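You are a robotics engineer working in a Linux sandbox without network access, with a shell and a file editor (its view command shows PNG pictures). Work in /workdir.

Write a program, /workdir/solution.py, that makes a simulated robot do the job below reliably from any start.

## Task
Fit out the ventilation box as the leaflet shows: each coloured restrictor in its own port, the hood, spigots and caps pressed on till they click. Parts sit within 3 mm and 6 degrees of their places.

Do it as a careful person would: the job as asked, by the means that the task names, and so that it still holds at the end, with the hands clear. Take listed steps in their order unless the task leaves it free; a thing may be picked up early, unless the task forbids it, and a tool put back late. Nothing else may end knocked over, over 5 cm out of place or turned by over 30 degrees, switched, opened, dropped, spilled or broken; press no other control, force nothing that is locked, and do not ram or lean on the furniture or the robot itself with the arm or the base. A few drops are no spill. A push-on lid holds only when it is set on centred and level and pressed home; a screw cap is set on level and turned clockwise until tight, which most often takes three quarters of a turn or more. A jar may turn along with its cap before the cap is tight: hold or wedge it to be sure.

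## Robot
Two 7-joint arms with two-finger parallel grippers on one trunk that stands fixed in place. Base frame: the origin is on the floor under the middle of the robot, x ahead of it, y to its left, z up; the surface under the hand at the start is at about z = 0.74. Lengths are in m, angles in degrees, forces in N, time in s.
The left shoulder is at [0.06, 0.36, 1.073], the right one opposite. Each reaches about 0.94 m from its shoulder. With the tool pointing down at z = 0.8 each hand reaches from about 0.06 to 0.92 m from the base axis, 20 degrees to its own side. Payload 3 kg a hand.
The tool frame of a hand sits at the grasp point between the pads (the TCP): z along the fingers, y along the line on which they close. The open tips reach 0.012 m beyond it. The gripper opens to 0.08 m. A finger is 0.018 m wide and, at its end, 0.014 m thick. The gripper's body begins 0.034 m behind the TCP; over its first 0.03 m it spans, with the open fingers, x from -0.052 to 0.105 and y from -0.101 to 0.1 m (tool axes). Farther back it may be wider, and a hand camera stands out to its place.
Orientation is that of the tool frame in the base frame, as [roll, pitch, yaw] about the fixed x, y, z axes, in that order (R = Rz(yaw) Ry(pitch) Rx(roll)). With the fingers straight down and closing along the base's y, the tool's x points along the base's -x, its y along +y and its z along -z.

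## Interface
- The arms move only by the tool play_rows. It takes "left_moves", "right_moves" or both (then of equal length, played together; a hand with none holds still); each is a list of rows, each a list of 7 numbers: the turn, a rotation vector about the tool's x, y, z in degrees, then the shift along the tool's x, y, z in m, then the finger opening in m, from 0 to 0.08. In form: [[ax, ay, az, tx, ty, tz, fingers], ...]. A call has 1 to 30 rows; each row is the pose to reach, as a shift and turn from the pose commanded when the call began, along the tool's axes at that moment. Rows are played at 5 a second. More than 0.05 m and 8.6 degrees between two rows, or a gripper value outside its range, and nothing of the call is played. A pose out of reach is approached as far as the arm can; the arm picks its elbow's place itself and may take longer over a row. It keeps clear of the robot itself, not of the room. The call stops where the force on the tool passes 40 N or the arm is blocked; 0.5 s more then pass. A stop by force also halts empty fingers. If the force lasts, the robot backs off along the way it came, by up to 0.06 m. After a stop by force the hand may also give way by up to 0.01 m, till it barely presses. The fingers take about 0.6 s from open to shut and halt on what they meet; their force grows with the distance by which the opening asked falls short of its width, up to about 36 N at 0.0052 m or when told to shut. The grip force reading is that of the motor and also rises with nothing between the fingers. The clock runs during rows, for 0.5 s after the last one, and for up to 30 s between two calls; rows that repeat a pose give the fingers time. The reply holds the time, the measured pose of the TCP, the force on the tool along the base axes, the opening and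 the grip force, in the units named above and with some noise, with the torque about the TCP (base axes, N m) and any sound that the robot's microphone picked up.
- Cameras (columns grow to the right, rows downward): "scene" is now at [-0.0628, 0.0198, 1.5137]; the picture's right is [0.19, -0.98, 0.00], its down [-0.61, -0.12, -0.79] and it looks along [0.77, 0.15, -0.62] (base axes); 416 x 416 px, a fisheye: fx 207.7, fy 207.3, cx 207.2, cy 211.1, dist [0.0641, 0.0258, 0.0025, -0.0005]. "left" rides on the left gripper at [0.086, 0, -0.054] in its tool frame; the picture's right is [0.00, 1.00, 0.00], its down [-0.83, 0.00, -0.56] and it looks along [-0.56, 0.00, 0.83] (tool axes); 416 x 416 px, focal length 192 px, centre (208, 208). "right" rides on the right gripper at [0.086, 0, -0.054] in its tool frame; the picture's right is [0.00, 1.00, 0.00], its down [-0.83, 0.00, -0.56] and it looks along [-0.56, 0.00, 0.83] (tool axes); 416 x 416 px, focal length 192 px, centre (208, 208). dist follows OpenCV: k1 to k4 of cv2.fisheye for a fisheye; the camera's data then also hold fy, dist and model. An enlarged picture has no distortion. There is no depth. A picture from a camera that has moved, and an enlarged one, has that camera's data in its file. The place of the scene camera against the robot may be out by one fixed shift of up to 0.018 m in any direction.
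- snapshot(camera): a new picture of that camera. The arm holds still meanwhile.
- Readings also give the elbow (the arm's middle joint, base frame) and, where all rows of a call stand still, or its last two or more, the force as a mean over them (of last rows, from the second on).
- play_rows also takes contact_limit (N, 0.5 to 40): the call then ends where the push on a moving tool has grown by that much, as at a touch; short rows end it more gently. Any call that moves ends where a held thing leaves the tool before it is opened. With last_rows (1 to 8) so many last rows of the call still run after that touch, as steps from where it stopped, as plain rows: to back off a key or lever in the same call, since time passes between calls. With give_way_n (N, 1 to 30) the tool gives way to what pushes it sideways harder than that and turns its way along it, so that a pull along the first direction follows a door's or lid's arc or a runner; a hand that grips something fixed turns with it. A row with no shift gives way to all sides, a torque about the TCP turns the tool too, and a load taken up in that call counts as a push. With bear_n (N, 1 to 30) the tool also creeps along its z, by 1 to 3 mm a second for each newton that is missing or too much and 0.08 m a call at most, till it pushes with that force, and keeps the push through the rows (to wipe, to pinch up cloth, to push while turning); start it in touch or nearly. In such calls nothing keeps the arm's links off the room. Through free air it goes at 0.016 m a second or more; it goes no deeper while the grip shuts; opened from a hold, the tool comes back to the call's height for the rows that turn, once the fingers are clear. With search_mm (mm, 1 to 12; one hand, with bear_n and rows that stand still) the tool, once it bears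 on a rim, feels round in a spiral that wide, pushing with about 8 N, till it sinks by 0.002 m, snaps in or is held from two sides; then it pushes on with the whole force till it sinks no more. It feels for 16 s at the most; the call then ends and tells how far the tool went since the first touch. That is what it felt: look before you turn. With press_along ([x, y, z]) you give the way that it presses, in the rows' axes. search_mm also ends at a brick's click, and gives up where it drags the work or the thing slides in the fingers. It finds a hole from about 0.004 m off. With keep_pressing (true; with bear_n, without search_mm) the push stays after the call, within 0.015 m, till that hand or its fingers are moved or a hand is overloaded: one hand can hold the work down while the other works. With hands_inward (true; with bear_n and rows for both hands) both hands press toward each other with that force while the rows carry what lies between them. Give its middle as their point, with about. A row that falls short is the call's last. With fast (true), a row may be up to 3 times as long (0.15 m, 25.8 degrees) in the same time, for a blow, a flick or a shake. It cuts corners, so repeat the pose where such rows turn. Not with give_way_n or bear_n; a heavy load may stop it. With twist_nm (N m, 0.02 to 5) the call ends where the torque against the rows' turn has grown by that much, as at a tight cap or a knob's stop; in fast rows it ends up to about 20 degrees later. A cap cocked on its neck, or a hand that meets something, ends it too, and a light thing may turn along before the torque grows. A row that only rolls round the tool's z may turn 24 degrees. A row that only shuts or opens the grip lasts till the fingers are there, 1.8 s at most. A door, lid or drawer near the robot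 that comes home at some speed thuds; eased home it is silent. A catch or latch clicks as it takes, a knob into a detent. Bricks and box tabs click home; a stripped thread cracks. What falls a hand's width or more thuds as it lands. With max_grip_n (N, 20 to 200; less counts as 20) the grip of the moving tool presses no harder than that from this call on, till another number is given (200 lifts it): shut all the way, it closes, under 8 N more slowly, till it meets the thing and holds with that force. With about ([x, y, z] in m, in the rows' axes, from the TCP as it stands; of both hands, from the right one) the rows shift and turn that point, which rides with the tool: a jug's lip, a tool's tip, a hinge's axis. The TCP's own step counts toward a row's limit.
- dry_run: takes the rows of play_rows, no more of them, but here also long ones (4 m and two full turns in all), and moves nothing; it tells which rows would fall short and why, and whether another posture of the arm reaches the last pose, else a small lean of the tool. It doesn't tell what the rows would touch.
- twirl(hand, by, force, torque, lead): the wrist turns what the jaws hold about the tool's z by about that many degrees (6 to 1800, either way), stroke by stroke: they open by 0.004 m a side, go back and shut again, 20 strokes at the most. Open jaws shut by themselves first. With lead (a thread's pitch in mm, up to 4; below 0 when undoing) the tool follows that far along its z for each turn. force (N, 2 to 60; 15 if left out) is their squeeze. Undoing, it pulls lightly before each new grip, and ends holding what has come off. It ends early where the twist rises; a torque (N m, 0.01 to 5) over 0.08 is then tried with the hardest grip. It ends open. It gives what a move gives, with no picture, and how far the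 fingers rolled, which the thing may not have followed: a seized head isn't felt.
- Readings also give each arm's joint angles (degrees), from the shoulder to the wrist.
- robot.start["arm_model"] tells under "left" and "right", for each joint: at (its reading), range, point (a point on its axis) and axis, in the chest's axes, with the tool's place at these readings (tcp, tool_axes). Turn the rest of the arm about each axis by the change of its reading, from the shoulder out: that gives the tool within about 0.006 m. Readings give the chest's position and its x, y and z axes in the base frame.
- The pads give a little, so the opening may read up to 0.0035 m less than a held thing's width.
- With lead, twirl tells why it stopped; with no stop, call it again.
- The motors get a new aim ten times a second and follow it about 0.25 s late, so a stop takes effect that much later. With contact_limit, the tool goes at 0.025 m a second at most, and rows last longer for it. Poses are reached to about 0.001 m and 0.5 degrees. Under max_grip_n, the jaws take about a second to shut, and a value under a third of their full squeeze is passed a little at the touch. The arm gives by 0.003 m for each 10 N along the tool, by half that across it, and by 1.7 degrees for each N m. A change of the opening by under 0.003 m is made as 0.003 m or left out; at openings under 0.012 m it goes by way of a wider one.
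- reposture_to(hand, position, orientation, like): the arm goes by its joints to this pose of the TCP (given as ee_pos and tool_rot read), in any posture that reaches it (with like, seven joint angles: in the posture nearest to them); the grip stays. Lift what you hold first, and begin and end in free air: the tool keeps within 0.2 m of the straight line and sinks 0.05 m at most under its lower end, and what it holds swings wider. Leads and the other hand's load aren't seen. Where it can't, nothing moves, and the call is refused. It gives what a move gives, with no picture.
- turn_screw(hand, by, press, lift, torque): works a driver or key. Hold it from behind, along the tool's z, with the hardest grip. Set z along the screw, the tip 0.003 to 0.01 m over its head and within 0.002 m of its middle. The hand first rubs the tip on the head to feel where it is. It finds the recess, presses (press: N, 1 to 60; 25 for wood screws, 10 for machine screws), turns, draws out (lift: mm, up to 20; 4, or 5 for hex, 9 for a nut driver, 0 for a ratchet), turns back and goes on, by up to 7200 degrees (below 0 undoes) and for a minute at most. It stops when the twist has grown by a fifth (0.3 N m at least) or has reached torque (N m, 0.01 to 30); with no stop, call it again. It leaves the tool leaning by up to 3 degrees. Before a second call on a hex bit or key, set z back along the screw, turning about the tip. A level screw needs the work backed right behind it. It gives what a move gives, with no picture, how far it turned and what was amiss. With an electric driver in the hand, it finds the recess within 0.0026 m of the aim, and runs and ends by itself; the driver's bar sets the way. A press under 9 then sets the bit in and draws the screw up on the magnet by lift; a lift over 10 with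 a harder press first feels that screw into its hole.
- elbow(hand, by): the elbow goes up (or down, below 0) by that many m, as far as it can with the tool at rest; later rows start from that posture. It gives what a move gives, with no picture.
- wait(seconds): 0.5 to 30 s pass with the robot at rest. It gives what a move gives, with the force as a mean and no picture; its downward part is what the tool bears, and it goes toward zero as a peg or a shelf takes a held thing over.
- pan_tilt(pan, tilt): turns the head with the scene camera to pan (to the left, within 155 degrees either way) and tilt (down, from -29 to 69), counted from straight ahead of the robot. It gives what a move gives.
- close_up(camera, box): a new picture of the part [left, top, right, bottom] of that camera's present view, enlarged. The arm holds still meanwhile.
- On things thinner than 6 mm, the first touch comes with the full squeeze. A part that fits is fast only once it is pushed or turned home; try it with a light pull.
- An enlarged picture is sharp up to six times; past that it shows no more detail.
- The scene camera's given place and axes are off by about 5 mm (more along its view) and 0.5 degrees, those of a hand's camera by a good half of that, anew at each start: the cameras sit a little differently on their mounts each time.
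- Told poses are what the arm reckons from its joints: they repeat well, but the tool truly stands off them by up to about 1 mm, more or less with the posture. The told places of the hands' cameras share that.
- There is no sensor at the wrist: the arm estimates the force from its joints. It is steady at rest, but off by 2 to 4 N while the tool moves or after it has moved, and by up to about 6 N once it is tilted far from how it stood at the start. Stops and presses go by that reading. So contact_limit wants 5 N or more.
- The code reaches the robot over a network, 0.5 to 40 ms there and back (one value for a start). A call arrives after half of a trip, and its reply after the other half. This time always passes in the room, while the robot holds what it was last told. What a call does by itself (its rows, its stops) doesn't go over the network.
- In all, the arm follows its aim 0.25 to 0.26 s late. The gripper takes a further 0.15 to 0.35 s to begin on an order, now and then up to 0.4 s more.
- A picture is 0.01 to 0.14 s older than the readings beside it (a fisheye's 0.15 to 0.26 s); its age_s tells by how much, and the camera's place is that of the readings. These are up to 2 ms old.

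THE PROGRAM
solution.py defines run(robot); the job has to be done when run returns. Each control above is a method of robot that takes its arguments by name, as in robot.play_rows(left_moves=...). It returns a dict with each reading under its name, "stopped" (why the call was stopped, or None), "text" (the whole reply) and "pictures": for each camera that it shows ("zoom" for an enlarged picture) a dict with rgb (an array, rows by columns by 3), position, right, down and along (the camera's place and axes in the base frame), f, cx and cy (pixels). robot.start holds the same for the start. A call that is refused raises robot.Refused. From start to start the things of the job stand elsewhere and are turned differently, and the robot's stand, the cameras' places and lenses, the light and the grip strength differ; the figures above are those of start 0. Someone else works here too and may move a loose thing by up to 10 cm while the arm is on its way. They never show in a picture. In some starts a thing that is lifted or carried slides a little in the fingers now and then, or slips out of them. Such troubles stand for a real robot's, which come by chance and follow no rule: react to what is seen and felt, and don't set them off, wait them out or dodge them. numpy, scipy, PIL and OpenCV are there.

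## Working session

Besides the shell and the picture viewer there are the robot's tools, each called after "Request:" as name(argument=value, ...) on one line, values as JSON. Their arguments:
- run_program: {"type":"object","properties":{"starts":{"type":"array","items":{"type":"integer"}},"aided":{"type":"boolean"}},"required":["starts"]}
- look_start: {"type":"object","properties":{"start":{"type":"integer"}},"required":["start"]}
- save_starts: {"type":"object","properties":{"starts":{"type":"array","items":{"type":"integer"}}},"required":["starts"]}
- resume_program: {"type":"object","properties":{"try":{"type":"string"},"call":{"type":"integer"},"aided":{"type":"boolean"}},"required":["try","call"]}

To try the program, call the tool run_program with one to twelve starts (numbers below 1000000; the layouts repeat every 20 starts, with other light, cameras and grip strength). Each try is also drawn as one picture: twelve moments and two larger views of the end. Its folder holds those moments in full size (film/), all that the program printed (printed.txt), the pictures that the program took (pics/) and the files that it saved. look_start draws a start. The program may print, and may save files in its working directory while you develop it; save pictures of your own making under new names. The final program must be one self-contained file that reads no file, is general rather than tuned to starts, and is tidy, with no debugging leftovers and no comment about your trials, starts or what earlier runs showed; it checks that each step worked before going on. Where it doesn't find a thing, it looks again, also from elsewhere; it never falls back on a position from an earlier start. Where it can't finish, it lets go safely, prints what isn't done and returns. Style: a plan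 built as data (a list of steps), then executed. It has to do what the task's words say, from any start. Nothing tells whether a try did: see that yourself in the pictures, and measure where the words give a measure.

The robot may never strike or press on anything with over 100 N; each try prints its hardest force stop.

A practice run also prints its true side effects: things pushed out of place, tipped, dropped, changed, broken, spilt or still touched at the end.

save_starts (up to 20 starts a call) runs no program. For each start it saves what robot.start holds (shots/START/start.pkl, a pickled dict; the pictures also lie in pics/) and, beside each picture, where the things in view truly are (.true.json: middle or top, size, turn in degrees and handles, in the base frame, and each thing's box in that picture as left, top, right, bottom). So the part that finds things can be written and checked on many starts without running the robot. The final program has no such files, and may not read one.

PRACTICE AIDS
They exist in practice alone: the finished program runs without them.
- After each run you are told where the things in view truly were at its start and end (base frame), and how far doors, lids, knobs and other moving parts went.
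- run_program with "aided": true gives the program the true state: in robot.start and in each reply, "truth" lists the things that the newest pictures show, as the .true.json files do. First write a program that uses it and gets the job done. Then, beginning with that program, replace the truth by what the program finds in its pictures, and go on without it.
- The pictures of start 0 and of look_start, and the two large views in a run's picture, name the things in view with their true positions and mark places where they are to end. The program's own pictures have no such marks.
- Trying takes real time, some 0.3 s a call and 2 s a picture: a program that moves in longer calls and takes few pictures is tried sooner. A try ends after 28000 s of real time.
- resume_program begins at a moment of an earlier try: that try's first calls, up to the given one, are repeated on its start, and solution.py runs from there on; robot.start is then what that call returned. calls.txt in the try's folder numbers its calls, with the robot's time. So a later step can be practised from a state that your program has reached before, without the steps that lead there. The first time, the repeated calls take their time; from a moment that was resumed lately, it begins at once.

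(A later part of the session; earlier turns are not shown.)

```bash
cd /workdir && ls && wc -l src/*.py && cat build.sh
```

```text
build.sh
dev
log.txt
pics
runs
shots
solution.py
src
start0
  142 src/a_geometry.py
  123 src/b_things.py
  271 src/c_vision.py
  193 src/d_finding.py
  133 src/e_hands.py
   82 src/f_planning.py
  372 src/g_job.py
  100 src/z_debug.py
 1416 total
#!/bin/bash
cd /workdir; if [ "$1" = final ]; then cat src/[a-y]_*.py > solution.py; else cat src/[a-z]_*.py > solution.py; fi; python -c "import solution" && wc -l solution.py
```

```bash
cd /workdir && cat src/a_geometry.py src/b_things.py src/c_vision.py
```

```text
"""Fit out the ventilation box as its leaflet shows.

The job is the list STEPS. For each step a hand looks at the part, takes it, measures it in the
fingers and against the housing, sets it in and checks the result. Lengths are in m, angles in
degrees, and poses are 4 x 4 matrices.
"""
import itertools
from collections import namedtuple
from dataclasses import dataclass
from functools import lru_cache, partial

import cv2
import numpy as np
from numpy.linalg import inv, norm
from scipy.optimize import least_squares
from scipy.spatial import ConvexHull
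from scipy.spatial.transform import Rotation


# ---------------------------------------------------------------- geometry

def shift(x=0.0, y=0.0, z=0.0):
    pose = np.eye(4)
    pose[:3, 3] = x, y, z
    return pose


def nudge(step):
    """The pose made of a shift (first three numbers) and a rotation vector in radians."""
    pose = shift(*step[:3])
    pose[:3, :3] = cv2.Rodrigues(np.array(step[3:], float))[0]
    return pose


def turn(x=0.0, y=0.0, z=0.0):
    return nudge([0, 0, 0, *np.radians([x, y, z])])


def step_of(pose):
    """The inverse of nudge."""
    return np.r_[pose[:3, 3], Rotation.from_matrix(pose[:3, :3]).as_rotvec()]


def place(pose, points):
    return np.asarray(points) @ pose[:3, :3].T + pose[:3, 3]


def at_height(pose, z):
    return shift(z=z - pose[2, 3]) @ pose


def heading(vector):
    return np.degrees(np.arctan2(vector[1], vector[0]))


def slant(pose):
    """The angle between the z axis of a pose and the vertical."""
    return np.degrees(np.arccos(min(1.0, abs(pose[2, 2]))))


def wrap(angle, period=360):
    return (angle + period / 2) % period - period / 2


def unit(vectors):
    return vectors / np.maximum(norm(vectors, axis=-1, keepdims=True), 1e-12)


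def circle(radius, z=0.0, sides=32):
    angles = np.arange(sides) * 2 * np.pi / sides
    return np.c_[radius * np.cos(angles), radius * np.sin(angles), np.full(sides, z)]


def rectangle(xs, ys, z=0.0):
    return np.array([[xs[0], ys[0], z], [xs[1], ys[0], z], [xs[1], ys[1], z], [xs[0], ys[1], z]])


def spread_out(points, count):
    """As many of the points as count, chosen far apart."""
    chosen, apart = [], np.full(len(points), np.inf)
    for _ in range(min(count, len(points))):
        chosen.append(points[apart.argmax()])
        apart = np.minimum(apart, norm(points - chosen[-1], axis=1))
    return np.array(chosen)


def lattice(xs, ys, z, cell):
    x, y = np.meshgrid(np.arange(*xs, cell), np.arange(*ys, cell), indexing="ij")
    return np.dstack([x, y, np.full(x.shape, z)])


class Solid:
    """A convex solid."""

    def __init__(self, *corners):
        self.corners = np.vstack(corners)
        hull = ConvexHull(self.corners)
        planes = hull.equations[np.unique(hull.equations.round(5), axis=0, return_index=True)[1]]
        self.normals, self.offsets = planes[:, :3], planes[:, 3]
        self.triangles = self.corners[hull.simplices]
        self.middle = (self.corners.min(0) + self.corners.max(0)) / 2
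        self.radius = norm(self.corners - self.middle, axis=1).max()

    def distance(self, points):
        """A lower bound of the distance of points from the solid, negative inside."""
        return (points @ self.normals.T + self.offsets).max(-1)

    def skin(self, spacing):
        """Points all over the surface."""
        points = []
        for a, b, c in self.triangles:
            count = int(norm([b - a, c - b, a - c], axis=1).max() / spacing) + 1
            u, v = np.array(np.triu_indices(count + 1))[..., None] / count
            points.append(a + v * (b - a) + u * (c - b))
        points = np.vstack(points)
        return points[np.unique(np.rint(points / spacing), axis=0, return_index=True)[1]]

    def hides(self, eye, points, margin=0.0):
        """Which of the points lie behind the solid, grown by margin, as seen from eye."""
        near = self.normals @ eye + self.offsets - margin
        slope = (eye - points) @ self.normals.T
        cut = near / np.where(abs(slope) < 1e-12, 1e-12, slope)
        enter = np.where(slope > -1e-12, cut, 0).max(-1).clip(0)
        leave = np.where(slope > -1e-12, 1, cut).min(-1)
        return enter < np.minimum(leave, 1 - 0.002 / norm(eye - points, axis=-1))


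def block(xs, ys, zs):
    return Solid(rectangle(xs, ys, zs[0]), rectangle(xs, ys, zs[1]))


def lathe(*profile, sides=32):
    """The solid of revolution through the (radius, height) pairs."""
    return Solid(*(circle(radius, z, sides) for radius, z in profile))


def ring(inner, outer, bottom, top, sides=32):
    rims = np.array([circle(r, z, sides) for r in (inner, outer) for z in (bottom, top)])
    return [Solid(rims[:, i - 1], rims[:, i]) for i in range(sides)]


Body = namedtuple("Body", "solids pose")


# ---------------------------------------------------------------- the things of the job

TABLE, BOARD, DECK = 0.740, 0.749, 0.829        # heights of the table, the board, the housing's top
COLLAR, BORE = 0.009, 0.021                     # height and inner radius of a port's collar

# The housing's frame lies in its top face, with x pointing away from the filter slot.
SLOT = -0.107
PORTS = {"lounge": (-0.035, 0.044), "spare 1": (0.050, 0.044), "bed 1": (0.135, 0.044),
         "study": (-0.035, -0.044), "bed 2": (0.050, -0.044), "spare 2": (0.135, -0.044)}
CASE = block((-0.145, 0.175), (-0.095, 0.095), (BOARD - DECK, 0))
INLET = block((-0.175, -0.145), (-0.062, 0.062), (BOARD - DECK, -0.008))
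RIM = ring(BORE, 0.024, 0, COLLAR, sides=16)
RIM_HULL = lathe((0.024, 0), (0.024, COLLAR), sides=16)
DISCS = [circle(0.018, 0.0002) + (x, y, 0) for x, y in PORTS.values()]
LABELS = [rectangle((x - 0.02275, x + 0.02275), np.sign(y) * 0.084 + np.array([-0.0067, 0.0067]))
          for x, y in PORTS.values()]
TOP = rectangle((-0.145, 0.175), (-0.095, 0.095))

# The board's frame lies in the middle of its top, with x pointing away from the robot.
BOARD_HALF = np.array([0.265, 0.428])
PLATE = block(*np.outer(BOARD_HALF, (-1, 1)), (TABLE - BOARD, 0))
BENCH = block((-0.31, 0.30), (-0.54, 0.54), (-0.04, TABLE - BOARD))
LEAFLET = Solid(rectangle((0.064, 0.220), (-0.428, 0.008)), rectangle((0.207, 0.220), (-0.428, 0.008), 0.272))


@dataclass(eq=False)
class Kind:
    """A kind of part and how it is handled. Its frame lies in the middle of its underside."""
    name: str
    colour: str
    count: int
    solids: list
    grip: float                 # height of the TCP over the underside
    width: float                # opening read while it is held
    span: float                 # opening with which the fingers come and go
    seat: float = 0.0           # height of the underside over the housing's top when it is in place
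    mouth: float = COLLAR       # that height where it first meets its place
    drop: float = 0.0           # how far it falls into place by itself once it is let go
    aside: float = 0.0          # distance of the TCP from the axis
    bore: float = 0.0           # radius within which one can look through it
    keyed: bool = False         # it has to lie along or across the housing
    snaps: bool = False

    def __post_init__(self):
        self.hull = Solid(*(solid.corners for solid in self.solids))
        self.size = np.ptp(self.hull.corners, axis=0)
        self.round = abs(self.size[0] - self.size[1]) < 0.001
        self.travel = self.mouth - self.seat - self.drop     # how far the hand brings it into its place
        skin = np.vstack([solid.skin(0.003) for solid in self.solids])
        self.skin = skin[norm(skin[:, :2], axis=1) >= self.bore]


def bar(width, length, height, chamfer):
    outer, inner = (np.outer((width / 2 - c, length / 2 - c), (-1, 1)) for c in (0, chamfer))
    return [Solid(rectangle(*inner, 0), rectangle(*outer, chamfer / 2), rectangle(*outer, height - chamfer),
                  rectangle(*inner, height))]


def restrictor(colour, count, hole):
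    solids = ring(hole, 0.01986, 0, 0.0048) + [block((-hole, hole), (-0.0024, 0.0024), (0, 0.0055)),
                                               lathe((0.006, 0.0045), (0.006, 0.021), (0.005, 0.022), sides=16)]
    return Kind(colour + " restrictor", colour, count, solids, grip=0.0235, width=0.0108, span=0.028,
                drop=0.002, keyed=True)


FILTER = Kind("filter", "white", 1, bar(0.012, 0.140, 0.072, 0.0012), grip=0.070, width=0.0115, span=0.030,
              seat=-0.056, mouth=0.0, drop=0.003, keyed=True)
HOOD = Kind("hood", "orange", 1, bar(0.0258, 0.1556, 0.0212, 0.0005), grip=0.018, width=0.0256, span=0.044,
            mouth=0.016, keyed=True, snaps=True)
GREEN = restrictor("green", 1, 0.0159)
YELLOW = restrictor("yellow", 2, 0.0122)
RED = restrictor("red", 1, 0.0088)
SPIGOT = Kind("spigot", "black", 4,
              [lathe((0.0288, 0), (0.0288, 0.0131)),
               lathe((0.0239, 0.0125), (0.0243, 0.0306), (0.0243, 0.0386), (0.0239, 0.0484), (0.0225, 0.050))],
              grip=0.041, width=0.0475, span=0.064, bore=0.021, snaps=True)
SEAL = Kind("seal", "blue", 4, ring(0.0251, 0.02933, 0.0005, 0.011), grip=0.018, width=0.005, span=0.018,
            seat=0.0125, mouth=0.050, drop=0.0335, aside=0.026)
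CAP = Kind("cap", "white", 2, [lathe((0.0290, 0), (0.0291, 0.0136), (0.0269, 0.016))], grip=0.018, width=0.0565,
           span=0.070, snaps=True)
KINDS = [FILTER, HOOD, GREEN, YELLOW, RED, SPIGOT, SEAL, CAP]

Step = namedtuple("Step", "kind place")
PLACES = {"slot": (SLOT, 0.0), **PORTS}
ROOMS = {"lounge": GREEN, "bed 1": YELLOW, "bed 2": YELLOW, "study": RED}
STEPS = [Step(FILTER, "slot"),
         Step(HOOD, "slot"),
         *(Step(kind, room) for room, kind in ROOMS.items()),
         *(Step(SPIGOT, room) for room in ROOMS),
         *(Step(SEAL, room) for room in ROOMS),
         Step(CAP, "spare 1"),
         Step(CAP, "spare 2")]


def seat_of(step):
    """Where the part of a step belongs, in the housing's frame."""
    return shift(*PLACES[step.place], step.kind.seat)


@lru_cache(maxsize=None)
def gripper(opening):
    """The solids of a gripper in its tool frame: two fingers, then its body, camera and wrist."""
    fingers = []
    for side in (1, -1):
        inner = side * opening / 2
        fingers.append(Solid(rectangle((-0.009, 0.009), (inner, inner + side * 0.014), 0.012),
                             rectangle((-0.012, 0.012), (inner, inner + side * 0.028), -0.034)))
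    return fingers + [
        Solid(rectangle((-0.021, 0.021), (-0.101, 0.101), -0.034),
              rectangle((-0.029, 0.029), (-0.104, 0.104), -0.062),
              rectangle((-0.029, 0.029), (-0.100, 0.100), -0.110)),
        block((-0.053, -0.025), (-0.019, 0.019), (-0.086, -0.046)),
        block((0.076, 0.114), (-0.015, 0.015), (-0.100, -0.049)),
        block((-0.035, 0.035), (-0.092, 0.092), (-0.160, -0.110)),
        lathe((0.057, -0.110), (0.057, -0.270), sides=12)]


@lru_cache(maxsize=None)
def gripper_skin(opening):
    spacings = 0.003, 0.003, 0.008, 0.008, 0.008, 0.016, 0.016
    return np.vstack([solid.skin(spacing) for solid, spacing in zip(gripper(opening), spacings)])


# ---------------------------------------------------------------- pictures

# Colours as (log red/green, log blue/green) in a picture that is balanced on the board.
CHROMA = {"board": (0.32, -0.39), "table": (-0.27, 0.02), "grey": (0.06, -0.03), "blue": (-0.46, 0.49),
          "green": (-0.80, -0.57), "yellow": (0.28, -1.15), "red": (1.25, -0.14), "orange": (0.79, -0.88)}
# The tints by which an edge of a colour may stand out, where that is not by the colour alone.
CUES = {"white": ["white", "grey", "light"], **{colour: [colour, "light"] for colour in ("green", "yellow", "red")}}


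def ramp(values, low, high):
    return np.clip((values - low) / (high - low), 0, 1)


def chroma_of(rgb):
    logs = np.log(rgb + 4)
    return logs[..., [0, 2]] - logs[..., [1]]


class Camera:
    """What is learnt about a hand's camera: its colour cast and how it sits on its mount."""

    def __init__(self):
        self.cast = np.zeros(2)
        self.error = np.eye(4)

    def balance(self, views):
        chroma = np.vstack([chroma_of(view.rgb).reshape(-1, 2) for view in views]) - CHROMA["board"]
        for tolerance in (0.2, 0.12):
            board = chroma[norm(chroma - self.cast, axis=1) < tolerance]
            if len(board) > 2000:
                self.cast = np.median(board, axis=0)


class View:
    """A picture of a hand's camera, with the gripper that is in its way."""

    def __init__(self, picture, camera, hand):
        self.camera, self.hand = camera, hand
        self.rgb = cv2.GaussianBlur(np.asarray(picture["rgb"], np.float32), (0, 0), 0.7)
        self.f = picture["f"]
        self.centre = np.array([picture["cx"], picture["cy"]])
        self.size = np.array(self.rgb.shape[1::-1])
        self.told = shift(*picture["position"])
        axes = np.column_stack([picture[name] for name in ("right", "down", "along")])
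        self.told[:3, :3] = Rotation.from_matrix(axes).as_matrix()
        self.tints = {}
        self.screens = []       # other bodies that are in its way

    @property
    def pose(self):
        return self.told @ self.camera.error

    def project(self, points):
        """Pixels of points, and the size of a pixel at each of them."""
        local = place(inv(self.pose), points)
        grain = np.maximum(local[..., 2], 1e-3) / self.f
        return self.centre + local[..., :2] / grain[..., None], grain

    def shows(self, points, bodies=()):
        pixels, _ = self.project(points)
        shown = ((pixels > 4) & (pixels < self.size - 4)).all(-1)
        for body, margin in [(self.hand, 0.0015)] + [(body, 0.0) for body in (*self.screens, *bodies)]:
            back = inv(body.pose)
            eye, local = place(back, self.pose[:3, 3]), place(back, points)
            rays = unit(local - eye)
            towards = np.array([solid.middle for solid in body.solids]) - eye
            radii = np.array([solid.radius for solid in body.solids]) + margin
            crossed = (rays @ towards.T) ** 2 > (towards ** 2).sum(1) - radii ** 2
            for index in np.flatnonzero(crossed[shown].any(0)):
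                near = shown & crossed[:, index]
                shown[near] = ~body.solids[index].hides(eye, local[near], margin)
        return shown

    @staticmethod
    def sample(image, pixels):
        pixels = (pixels - 0.5).clip(-10, 5000).astype(np.float32)
        return cv2.remap(image, pixels[..., 0], pixels[..., 1], cv2.INTER_LINEAR,
                         borderMode=cv2.BORDER_REPLICATE)

    def blind(self, bodies):
        """The pixels that the gripper or one of the bodies covers."""
        mask = np.zeros(self.rgb.shape[:2], np.uint8)
        for body in [self.hand, *bodies]:
            if (place(inv(self.pose) @ body.pose, body.solids[0].corners)[:, 2] > 0).all():
                mask |= silhouette(body.solids, body.pose, self)[0] > 0
        return cv2.dilate(mask, np.ones((3, 3), np.uint8)) > 0

    def tint(self, name):
        """How much each pixel has of a colour, from 0 to 1; 'light' and 'dark' count by contrast."""
        if not self.tints:
            chroma = chroma_of(self.rgb) - self.camera.cast.astype(np.float32)
            apart = {colour: norm(chroma - np.float32(spot), axis=-1) for colour, spot in CHROMA.items()}
            for colour in CHROMA:
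                others = np.min([apart[other] for other in CHROMA if other != colour], axis=0)
                self.tints[colour] = ramp(others - apart[colour], -0.16, 0.16)
            light = np.log(self.rgb.mean(-1) + 4)
            usual = np.median(light)
            ground = self.tints["board"] > 0.8
            if ground.mean() > 0.1:
                usual = np.median(light[ground])
            dull = 1 - ramp(apart["grey"], 0.45, 0.7)
            self.tints["white"] = self.tints["grey"] * ramp(light - usual, -0.6, 0.1)
            self.tints["black"] = dull * ramp(usual - light + 0.3 * self.tints["grey"], 0.45, 1.0)
            self.tints["light"], self.tints["dark"] = 2.5 * light, -2.5 * light
        return self.tints[name]


# ---------------------------------------------------------------- fitting models to edges

Edges = namedtuple("Edges", "points pixels normals grain tints")
Fit = namedtuple("Fit", "pose support length")


def strokes(starts, ends, tints, pose, view):
    """Points every few pixels along segments that run clockwise round a region in the picture."""
    (first, _), (last, _) = view.project(place(pose, starts)), view.project(place(pose, ends))
    lengths = norm(last - first, axis=1).clip(1e-6, 2000)
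    walked = np.cumsum(lengths)
    spacing = max(2.0, walked[-1] / 1500)
    marks = np.arange(spacing / 2, walked[-1], spacing)
    index = np.searchsorted(walked, marks)
    share = 1 - (walked[index] - marks) / lengths[index]
    points = starts[index] + share[:, None] * (ends - starts)[index]
    normals = unit(last - first)[index][:, ::-1] * (1, -1)
    pixels, grain = view.project(place(pose, points))
    return Edges(points, pixels, normals, grain, np.asarray(tints)[index])


def pick_edges(edges, chosen):
    return Edges(*(column[chosen] for column in edges))


def silhouette(solids, pose, view):
    """The pixels that solids cover, and the segments round each solid."""
    mask = np.zeros(view.rgb.shape[:2], np.float32)
    starts, ends = [], []
    pixels, _ = view.project(place(pose, np.vstack([solid.corners for solid in solids])))
    pixels = pixels.clip(-5000, 5000).astype(np.float32)
    for solid, flat in zip(solids, np.split(pixels, np.cumsum([len(s.corners) for s in solids]))):
        order = cv2.convexHull(flat, returnPoints=False).ravel()
        cv2.fillConvexPoly(mask, np.int32(flat[order] * 16 - 8), 1.0, shift=4)
        starts.append(solid.corners[order])
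        ends.append(solid.corners[np.roll(order, -1)])
    return mask, np.vstack(starts), np.vstack(ends)


def part_edges(kind, pose, view):
    mask, starts, ends = silhouette(kind.solids, pose, view)
    edges = strokes(starts, ends, [kind.colour] * len(starts), pose, view)
    if not len(edges.points):
        return edges
    beside = edges.pixels[:, None] + edges.normals[:, None] * np.array([[2.0], [3.0]])
    return pick_edges(edges, view.sample(mask, beside).max(1) < 0.5)


def housing_edges(pose, view):
    loops = [(loop[::-1], tint) for loops, tint in ((DISCS, "dark"), (LABELS, "light"), ([TOP], "grey"))
             for loop in loops]
    edges = strokes(np.vstack([loop for loop, _ in loops]),
                    np.vstack([np.roll(loop, -1, axis=0) for loop, _ in loops]),
                    [tint for loop, tint in loops for _ in loop], pose, view)
    eye = place(inv(pose), view.pose[:3, 3])
    at_rim = edges.points + (eye - edges.points) * COLLAR / eye[2]
    from_port = norm(at_rim[:, None, :2] - np.array(list(PORTS.values())), axis=-1).min(1)
    # The top's outline stands out only where no side wall shows beside it.
    inward = np.where(abs(edges.points[:, 1:2]) > TOP[2, 1] - 1e-6, (0, -1, 0), (-1, 0, 0)) * np.sign(edges.points)
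    seen = {"dark": from_port < BORE - 0.001, "light": from_port > 0.026,
            "grey": ((eye - edges.points) * inward).sum(1) > 0}
    return pick_edges(edges, np.select([edges.tints == tint for tint in seen], list(seen.values()), False))


def match(edges, view, reach, slide):
    """Find each edge point in the picture, within reach of where the best common slide puts it.

    Returns how far out each was found, in pixels, and how clear it is, from 0 to 1.
    """
    grain = np.median(edges.grain)
    reach, slide = max(1.5, reach / grain), int(slide / grain)
    half = int(2 * (reach + 1.42 * slide)) + 7
    steps = np.arange(-half, half + 1) / 2
    pixels = edges.pixels[:, None] + steps[:, None] * edges.normals[:, None]
    colour = view.sample(view.rgb, pixels)
    sharp = norm(colour[:, 5:-3] - colour[:, 3:-5], axis=-1)
    right = np.zeros(sharp.shape)
    for name in set(edges.tints):
        chosen = edges.tints == name
        for cue in CUES.get(name, [name]):
            tint = view.sample(view.tint(cue), pixels[chosen])
            right[chosen] = np.clip(tint[:, :-8] - tint[:, 8:], right[chosen], 1)
    steps, half = steps[4:-4], half - 4
    clear = right * sharp / (sharp + 6)
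    rows = np.arange(len(clear))
    expected = np.zeros(len(clear))
    if slide:
        stride = max(1, slide // 12)
        line = np.arange(-(slide // stride), slide // stride + 1) * stride
        out = np.array(list(itertools.product(line, line))) @ edges.normals.T
        wide = cv2.dilate(clear, np.ones((1, 2 * stride + 1)))
        wide = cv2.blur(wide, (3, 1))
        expected = out[wide[rows, np.rint(2 * out).astype(int) + half].sum(1).argmax()]
    near = abs(steps - expected[:, None]) <= reach
    best = np.where(near, sharp * np.sqrt(right), 0).argmax(1).clip(1, len(steps) - 2)
    before, peak, after = (sharp[rows, best + i] for i in (-1, 0, 1))
    between = np.clip((after - before) / (2 * np.maximum(2 * peak - before - after, 1e-3)), -1, 1)
    return steps[best] + between / 2, clear[rows, best] * near[rows, best]


def fit(edges_of, guess, views, freedom, bodies=(), slide=0.008, about=np.eye(4), start=None):
    """Move a model from guess until its edges lie on those of the pictures.

    freedom holds how far it may be expected to shift (m) and turn (degrees) along and about the axes
    of about, a frame in the model. The result's support is the share of the visible edge that was found.
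    """
    spread = np.r_[freedom[:3], np.radians(freedom[3:])]
    base, off = guess @ about, inv(about)
    step = np.zeros(6) if start is None else step_of(inv(base) @ start @ inv(off))
    support = length = 0.0
    for reach, slide in ((slide / 2, slide), (slide / 3, 0), (0.002, 0), (0.0012, 0), (0.0008, 0)):
        pose = base @ nudge(step) @ off
        found = []
        for view in views:
            edges = edges_of(pose, view)
            edges = pick_edges(edges, view.shows(place(pose, edges.points), bodies))
            if len(edges.points) < 10:
                continue
            out, clear = match(edges, view, reach, slide)
            seen = edges.pixels + out[:, None] * edges.normals - view.centre
            planes = unit(np.c_[edges.normals, -(edges.normals * seen).sum(1) / view.f])
            to_model = inv(base) @ view.pose
            planes = planes @ to_model[:3, :3].T
            found.append(np.c_[place(off, edges.points), planes, planes @ to_model[:3, 3],
                               0.0001 + 0.35 * edges.grain, clear, np.full(len(out), 1 / len(out)), edges.grain])
        if not found:
            return Fit(pose, 0.0, 0.0)
        found = np.vstack(found)
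        points, planes, (offsets, noise, clear, share, grain) = found[:, :3], found[:, 3:6], found[:, 6:].T
        for _ in range(5):
            moved = place(nudge(step), points)
            misses = (moved * planes).sum(1) - offsets
            weights = 40 * share * clear / noise ** 2 / (1 + (misses / np.maximum(reach / 3, noise)) ** 2) ** 2
            slopes = np.c_[planes, np.cross(moved - step[:3], planes)]
            change = np.linalg.solve(slopes.T @ (weights[:, None] * slopes) + np.diag(spread ** -2.0),
                                     -slopes.T @ (weights * misses) - step / spread ** 2)
            step = np.r_[step[:3] + change[:3], step_of(nudge(change) @ nudge(step))[3:]]
        support = float(np.mean((clear > 0.15) & (abs(misses) < 0.0004 + noise)))
        length = float(2 * grain.sum())
    return Fit(base @ nudge(step) @ off, support, length)


def calibrate(camera, views, guess):
    """Find how a camera sits on its mount from its views of the housing. Returns the housing, or None."""
    marks, sights = TOP * 0.6, []
    for view in views:
        best = max((fit(housing_edges, guess, [view], (0.02, 0.02, 0.02, 1.5, 1.5, 3), slide=0.012,
                        start=guess @ shift(z=z)) for z in (-0.006, 0, 0.006)), key=lambda f: f.support)
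        if best.support > 0.55:
            sights.append((view.told, place(inv(view.pose) @ best.pose, marks)))
    if len(sights) < 3:
        return None
    usual = np.array([0.003, 0.003, 0.005, 0.004, 0.004, 0.004, 0.1, 0.1, 0.0002, 0.0005, 0.0005, 0.1])

    def misses(numbers):
        housing = place(guess @ nudge(numbers[6:]), marks)
        apart = [place(told @ nudge(numbers[:6]), seen) - housing for told, seen in sights]
        return np.r_[np.ravel(apart) / 0.0006, numbers / usual]

    numbers = least_squares(misses, np.zeros(12), loss="soft_l1", f_scale=2.0, x_scale=0.005).x
    camera.error = nudge(numbers[:6])
    return guess @ nudge(numbers[6:])
```

```bash
cd /workdir && cat src/d_finding.py src/e_hands.py
```

```text
# ---------------------------------------------------------------- finding things

WORKSPACE = (0.15, 1.15), (-0.75, 0.85)
CELL = 0.004


def plan_view(views, image_of, z, screens=()):
    """What the views show of the level z, as seen from above; 0 where nothing is seen."""
    points = lattice(*WORKSPACE, z, CELL)
    total, weight = 0.0, 1.0
    for view in views:
        pixels, grain = view.project(points)
        share = view.shows(points.reshape(-1, 3), screens).reshape(grain.shape) / grain ** 2
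        total, weight = total + share * view.sample(image_of(view), pixels), weight + share
    return points, np.float32(total / weight)


def find_housing(views, seated=()):
    """Look for a grey top with six dark ports and a slot. seated holds the bodies that ride on it."""
    points, dark = plan_view(views, lambda view: view.tint("black"), DECK)
    _, grey = plan_view(views, lambda view: view.tint("grey") * (1 - view.tint("black")), DECK)
    patch = lattice((-0.22, 0.221), (-0.22, 0.221), -0.001, CELL)
    peaks = []
    for yaw in range(0, 360, 4):
        local = place(turn(z=-yaw), patch)
        from_port = norm(local[..., None, :2] - np.array(list(PORTS.values())), axis=-1).min(-1)
        holes = (from_port < 0.014) | ((abs(local[..., 0] - SLOT) < 0.006) & (abs(local[..., 1]) < 0.06))
        beyond = CASE.distance(local)
        top, around = (beyond < 0) & (from_port > 0.026) & ~holes, (beyond > 0.005) & (beyond < 0.02)
        score = (cv2.filter2D(dark, -1, np.float32(holes / holes.sum()))
                 + cv2.filter2D(grey, -1, np.float32(top / top.sum() - 0.5 * around / around.sum())))
        peaks.append((score.max(), shift(*points.reshape(-1, 3)[score.argmax()]) @ turn(z=yaw)))
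    guesses = [pose for _, pose in sorted(peaks, key=lambda peak: -peak[0])[:3]]
    guesses.append(guesses[0] @ shift(x=0.03) @ turn(z=180))
    fits = [fit(housing_edges, guess, [view], (0.01, 0.01, 0.003, 0.5, 0.5, 3),
                [Body(body.solids, guess @ body.pose) for body in seated], slide=0.012)
            for guess in guesses for view in views]
    best = max(fits, key=lambda found: (found.support - 0.4) * found.length)
    if best.support < 0.45 or best.length < 0.3:
        return None
    return shift(*best.pose[:2, 3], DECK) @ turn(z=heading(best.pose[:, 0]))


def find_board(views, housing):
    points, brown = plan_view(views, lambda view: view.tint("board"), BOARD, [Body([CASE, INLET], housing)])
    mask = cv2.morphologyEx(np.uint8(brown > 0.6), cv2.MORPH_OPEN, np.ones((4, 4), np.uint8))
    mask |= CASE.distance(place(inv(housing), points)) < 0.01
    _, labels, sizes, _ = cv2.connectedComponentsWithStats(mask)
    largest = labels == 1 + sizes[1:, cv2.CC_STAT_AREA].argmax()
    middle, size, yaw = cv2.minAreaRect(np.float32(points[largest][:, :2]))
    if size[0] > size[1]:
        size, yaw = size[::-1], yaw - 90
    if abs(np.array(size) - 2 * BOARD_HALF).max() > 0.03:
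        return None
    return shift(*middle, BOARD) @ turn(z=wrap(yaw, 180))


def hints(kind, view, blind, spots, attitudes):
    """Poses on the spots in which a part would be filled with its colour in the view."""
    tint = view.tint(kind.colour) * ~blind
    apart = cv2.distanceTransform(np.uint8(cv2.blur(tint, (2, 2)) < 0.5), cv2.DIST_L2, 3)
    pixels, grain = view.project(spots + (0, 0, kind.size[2] / 2))
    spots = spots[(view.sample(apart, pixels) * grain < 0.03) & ((pixels > 0) & (pixels < view.size)).all(-1)]
    if not len(spots):
        return []
    spots = spots[::1 + len(spots) // 30000]
    tint = (tint + cv2.dilate(tint, np.ones((3, 3), np.uint8))) / 2 + np.float32(0.3) * blind
    tint = np.pad(tint[1:-1, 1:-1], 1, constant_values=0.3)
    scores = []
    for attitude in attitudes:
        skin = place(attitude, kind.skin)
        pattern = np.vstack([spread_out(skin, 24), spread_out(skin[skin[:, 2] > skin[:, 2].max() - 0.003], 24)])
        scores.append(view.sample(tint, view.project(spots[:, None] + pattern)[0]).mean(1))
    best, poses = np.max(scores, axis=0), []
    while best.max() > 0.45 and len(poses) < kind.count + 2:
        index = best.argmax()
        poses.append(shift(*spots[index]) @ attitudes[np.argmax([score[index] for score in scores])])
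        best[norm(spots - spots[index], axis=1) < kind.size[1] * 0.7] = 0
    return poses


def along_bar(kind, pose, views):
    """The pose of a restrictor turned so that its bar lies where its colour shows in the hole."""
    *rim, crossbar, knob = kind.solids
    poses = [pose @ turn(z=yaw) for yaw in range(0, 180, 4)]
    scores = np.zeros(len(poses))
    for view in views:
        hole = silhouette([kind.hull], pose, view)[0] * (1 - silhouette([*rim, knob], pose, view)[0])
        votes = (view.tint(kind.colour) - 0.5) * hole * ~view.blind([])
        scores += [(silhouette([crossbar], turned, view)[0] * votes).sum() for turned in poses]
    return poses[scores.argmax()]


@dataclass(eq=False)
class Part:
    kind: Kind
    pose: np.ndarray


class Scene:
    """What is known of the room: the housing, the board, the loose parts and the steps done."""

    def __init__(self):
        self.housing = self.board = None
        self.loose, self.done = [], []

    def seated(self):
        return [Part(step.kind, self.housing @ seat_of(step)) for step in self.done]

    def obstacles(self, but=None):
        parts = [Body([part.kind.hull] if len(part.kind.solids) > 2 else part.kind.solids, part.pose)
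                 for part in self.loose + self.seated() if part is not but]
        rims = [Body([RIM_HULL], self.housing @ shift(*port)) for port in PORTS.values()]
        return [Body([CASE, INLET], self.housing), Body([LEAFLET], self.board), Body([PLATE, BENCH], self.board),
                *rims, *parts]

    def screens(self, but=None):
        """The bodies that can hide something from a camera."""
        parts = [Body(part.kind.solids, part.pose) for part in self.loose + self.seated() if part is not but]
        rims = [Body(RIM, self.housing @ shift(*port)) for port in PORTS.values()]
        return [Body([CASE, INLET], self.housing), Body([LEAFLET], self.board), *rims, *parts]

    def gaps(self, points, but=None):
        """How near the points come to each obstacle within 3 cm."""
        gaps = []
        for body in self.obstacles(but):
            local = place(inv(body.pose), points)
            for solid in body.solids:
                near = local[((local > solid.corners.min(0) - 0.03) & (local < solid.corners.max(0) + 0.03)).all(1)]
                gaps.append(solid.distance(near).min(initial=0.03))
        return np.array(gaps)

    def rests(self, kind, pose):
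        """How a part may rest at about this pose: flat, or leaning over the board's edge."""
        flat = shift(*pose[:2, 3]) @ turn(z=heading(pose[:, 0]))
        local = place(inv(self.board), pose[:3, 3])[:2]
        beyond = abs(local) - BOARD_HALF
        rests = [(shift(z=BOARD) @ flat, 1.0)] if beyond.max() < 0.006 else []
        if beyond.max() > -0.006:
            outward = self.board[:3, beyond.argmax()] * np.sign(local[beyond.argmax()])
            for angle in (0, 10, 18, 26):
                tilt = turn(*angle * np.cross((0, 0, 1), outward)) @ turn(z=heading(pose[:, 0]))
                lowest = place(tilt, kind.hull.corners)[:, 2].min()
                if -lowest < 0.012:
                    rests.append((shift(*pose[:2, 3], TABLE - lowest) @ tilt, 5.0))
        return rests

    def measure(self, kind, pose, views, but=None, slide=0.008):
        """Fit a part that rests near the pose."""
        screens, edges_of = self.screens(but), partial(part_edges, kind)
        best = max((fit(edges_of, rest, views, (0.006, 0.006, 0.0005 + 0.0004 * tilt, tilt, tilt, 8), screens, slide)
                    for rest, tilt in self.rests(kind, pose)), key=lambda found: found.support)
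        if kind.round and kind.keyed and best.support > 0.3:
            best = fit(edges_of, along_bar(kind, best.pose, views), views, (0.001, 0.001, 0.001, 1, 1, 4), screens, 0.002)
        return best

    def track(self, views, place_name):
        """Measure the housing anew, most exactly at one of its places. Returns whether it was found."""
        about = shift(*PLACES[place_name])
        screens = [Body(part.kind.solids, part.pose) for part in self.seated()]
        found = fit(housing_edges, at_height(self.housing, DECK), views, (0.005, 0.005, 0.002, 0.3, 0.3, 2), screens,
                    0.005, about)
        if found.support < 0.5 or found.length < 0.2:
            return False
        self.housing = shift(*(found.pose @ about)[:3, 3]) @ turn(z=heading(found.pose[:, 0])) @ inv(about)
        return True

    def missing(self, kind):
        return kind.count - sum(part.kind is kind for part in self.loose + self.seated())

    def taken(self, kind, pose):
        """Whether a part at this pose would lie in something known."""
        points = place(pose, spread_out(kind.skin, 60))
        return any(np.mean(solid.distance(place(inv(body.pose), points)) < 0.001) > 0.25
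                   for body in self.obstacles() for solid in body.solids if solid not in (PLATE, BENCH))

    def discover(self, views):
        """Add the parts that the views show and that are not yet accounted for."""
        spots = place(self.board, lattice((-0.30, 0.29), (-0.53, 0.53), 0, 0.003))
        for kind in filter(self.missing, KINDS):
            attitudes = [turn(z=yaw) for yaw in range(0, 180, 180 if kind.round else 5)]
            fits = []
            for view in views:
                blind = view.blind(self.screens())
                if kind.colour == "white":
                    blind |= silhouette([BENCH], self.board, view)[0] == 0
                fits += [self.measure(kind, hint, [view], slide=0.004)
                         for hint in hints(kind, view, blind, spots, attitudes)]
            for found in sorted(fits, key=lambda found: -found.support * min(found.length, 0.18)):
                if self.missing(kind) and found.support > 0.5 and found.length > 0.1 and not self.taken(kind, found.pose):
                    self.loose.append(Part(kind, found.pose))


# ---------------------------------------------------------------- the hands

DOWN = turn(y=180)          # the tool pointing down, with its camera on the robot's side
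MOUNT = shift(0.086, 0, -0.054) @ turn(y=-34) @ turn(z=90)      # the camera in the tool frame
OPEN = 0.08
REACH, TWIST = 0.708, 150   # how far the wrist may be from the shoulder, and turned from its middle


class Trouble(Exception):
    """Something went wrong that another attempt may mend."""


class Hand:
    def __init__(self, robot, side):
        self.robot, self.side = robot, side
        self.sign = 1 if side == "left" else -1
        self.shoulder = np.array(robot.start["chest position"]) + robot.start["arm_model"][side]["point"][1]
        self.rest = shift(0.33, self.sign * 0.55, 1.06) @ DOWN
        self.camera = Camera()
        self.opening = OPEN
        self.held = self.grip = None        # the kind of part in the fingers, and the TCP's pose in its frame
        self.snapped = False                # whether a snap was heard since this was last cleared
        self.read(robot.start)

    def read(self, reply):
        self.pose = shift(*reply[self.side + "_ee_pos"])
        self.pose[:3, :3] = Rotation.from_euler("xyz", reply[self.side + "_tool_rot"], degrees=True).as_matrix()
        self.force = np.array(reply[self.side + "_ft_force"])
        self.width = reply[self.side + "_grip_width"]
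        self.stopped = reply["stopped"]
        self.snapped |= "snap" in str(reply.get("heard"))

    def bearing(self, pose):
        return heading(pose[:3, 3] - self.shoulder)

    def twist(self, pose):
        """How far the last joint is from the middle of its range."""
        return wrap(self.sign * (heading(-pose[:, 0]) - self.bearing(pose)) + 45)

    def stretch(self, pose):
        """How far the wrist is from the shoulder."""
        wrist = place(pose, (0, 0, -0.207)) - self.shoulder
        return np.hypot(norm(wrist[:2]) - 0.088, wrist[2])

    def reaches(self, pose):
        return 0.16 < self.stretch(pose) < REACH and abs(self.twist(pose)) < TWIST

    def load(self):
        """The held part as a body."""
        return Body(self.held.solids, self.pose @ inv(self.grip))

    def skin(self, opening):
        """Points on the gripper and what it holds, in the tool frame."""
        points = gripper_skin(round(opening, 3))
        return points if self.held is None else np.vstack([points, place(inv(self.grip), self.held.skin[::4])])

    def line(self, start, goal, pace=0.04):
        """Poses along a straight line, turning the way round that the wrist allows."""
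        spin = self.sign * (self.twist(goal) - self.twist(start)) + self.bearing(goal) - self.bearing(start)
        travel = goal[:3, 3] - start[:3, 3]
        tilt = step_of(inv(turn(z=spin) @ start) @ goal)[3:]
        count = int(max(norm(travel) / pace, (abs(spin) + np.degrees(norm(tilt))) / 8)) + 1
        return [shift(*start[:3, 3] + share * travel) @ turn(z=share * spin) @ shift(*-start[:3, 3]) @ start
                @ nudge([0, 0, 0, *share * tilt]) for share in np.arange(1, count + 1) / count]

    def play(self, poses, **options):
        steps = [step_of(inv(self.pose) @ pose) for pose in poses]
        rows = [[*np.degrees(step[3:]).tolist(), *step[:3].tolist(), self.opening] for step in steps]
        try:
            self.read(self.robot.play_rows(**{self.side + "_moves": rows}, **options))
        except self.robot.Refused as refusal:
            raise Trouble(f"a move was refused ({refusal})") from refusal
        if self.held is not None and self.width < self.held.width - 0.003:
            kind, self.held = self.held, None
            raise Trouble(f"the {kind.name} slipped out of the fingers")

    def move(self, goal, pace=0.04):
        poses = self.line(self.pose, goal, pace)
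        for first in range(0, len(poses), 20):
            self.play(poses[first:first + 20])
            if self.stopped:
                raise Trouble(f"the {self.side} hand was stopped: {self.stopped}")
        miss = step_of(inv(goal) @ self.pose)
        if norm(miss[:3]) > 0.008 or np.degrees(norm(miss[3:])) > 4:
            raise Trouble(f"the {self.side} hand fell short")

    def settle(self, goal, tolerance=0.0004):
        """Go to a pose nearby and correct what is left of the error."""
        self.move(goal, 0.015)
        for _ in range(4):
            miss = step_of(inv(self.pose) @ goal)
            if norm((goal - self.pose)[:2, 3]) < tolerance and np.degrees(norm(miss[3:])) < 0.5:
                return
            self.play([self.pose @ nudge(0.7 * miss)])

    def feel(self, goal, limit=7):
        """Go slowly down to a pose until something is touched. Returns how far above it the hand is."""
        self.play(self.line(self.pose, goal, 0.005), contact_limit=limit)
        return (self.pose - goal)[2, 3]

    def set_fingers(self, opening):
        self.opening = opening
        self.play([self.pose] * 2)

    def press(self, most=36):
        """Push down in small steps, easing off any side load, until a snap is heard. Returns whether it was."""
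        rest, pushed = self.force, np.zeros(3)
        inward = unit((self.shoulder - self.pose[:3, 3]) * (1, 1, 0))
        while not self.snapped and self.force[2] < most - 2 and pushed[2] > -0.03:
            depth = np.clip((most - self.force[2]) * 0.0005, 0.001, 0.005)
            step = 0.00012 * (self.force - rest) * (1, 1, 0) + depth * (0.16 * inward - (0, 0, 1))
            self.play([shift(*share * step) @ self.pose for share in (0.5, 1, 1)])
            pushed += step
            if self.stopped:
                return self.snapped
        self.play([shift(*-share * pushed) @ self.pose for share in (0.5, 0.9)])
        return self.snapped

    def view_of(self, picture):
        return View(picture, self.camera, Body(gripper(round(self.width, 3))[:3], self.pose))

    def look(self, points=None):
        """A picture of the hand's camera, enlarged to the points if there are any."""
        if points is None:
            return self.view_of(self.robot.snapshot(camera=self.side)["pictures"][self.side])
        local = place(inv(self.pose @ MOUNT @ self.camera.error), points)
        pixels = 208 + 192 * local[:, :2] / local[:, 2:].clip(0.01)
        side = int(np.clip(1.1 * np.ptp(pixels, axis=0).max() + 30, 80, 416))
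        left, top = np.clip((pixels.min(0) + pixels.max(0) - side) / 2, 0, 416 - side).astype(int).tolist()
        reply = self.robot.close_up(camera=self.side, box=[left, top, left + side, top + side])
        return self.view_of(reply["pictures"]["zoom"])
```

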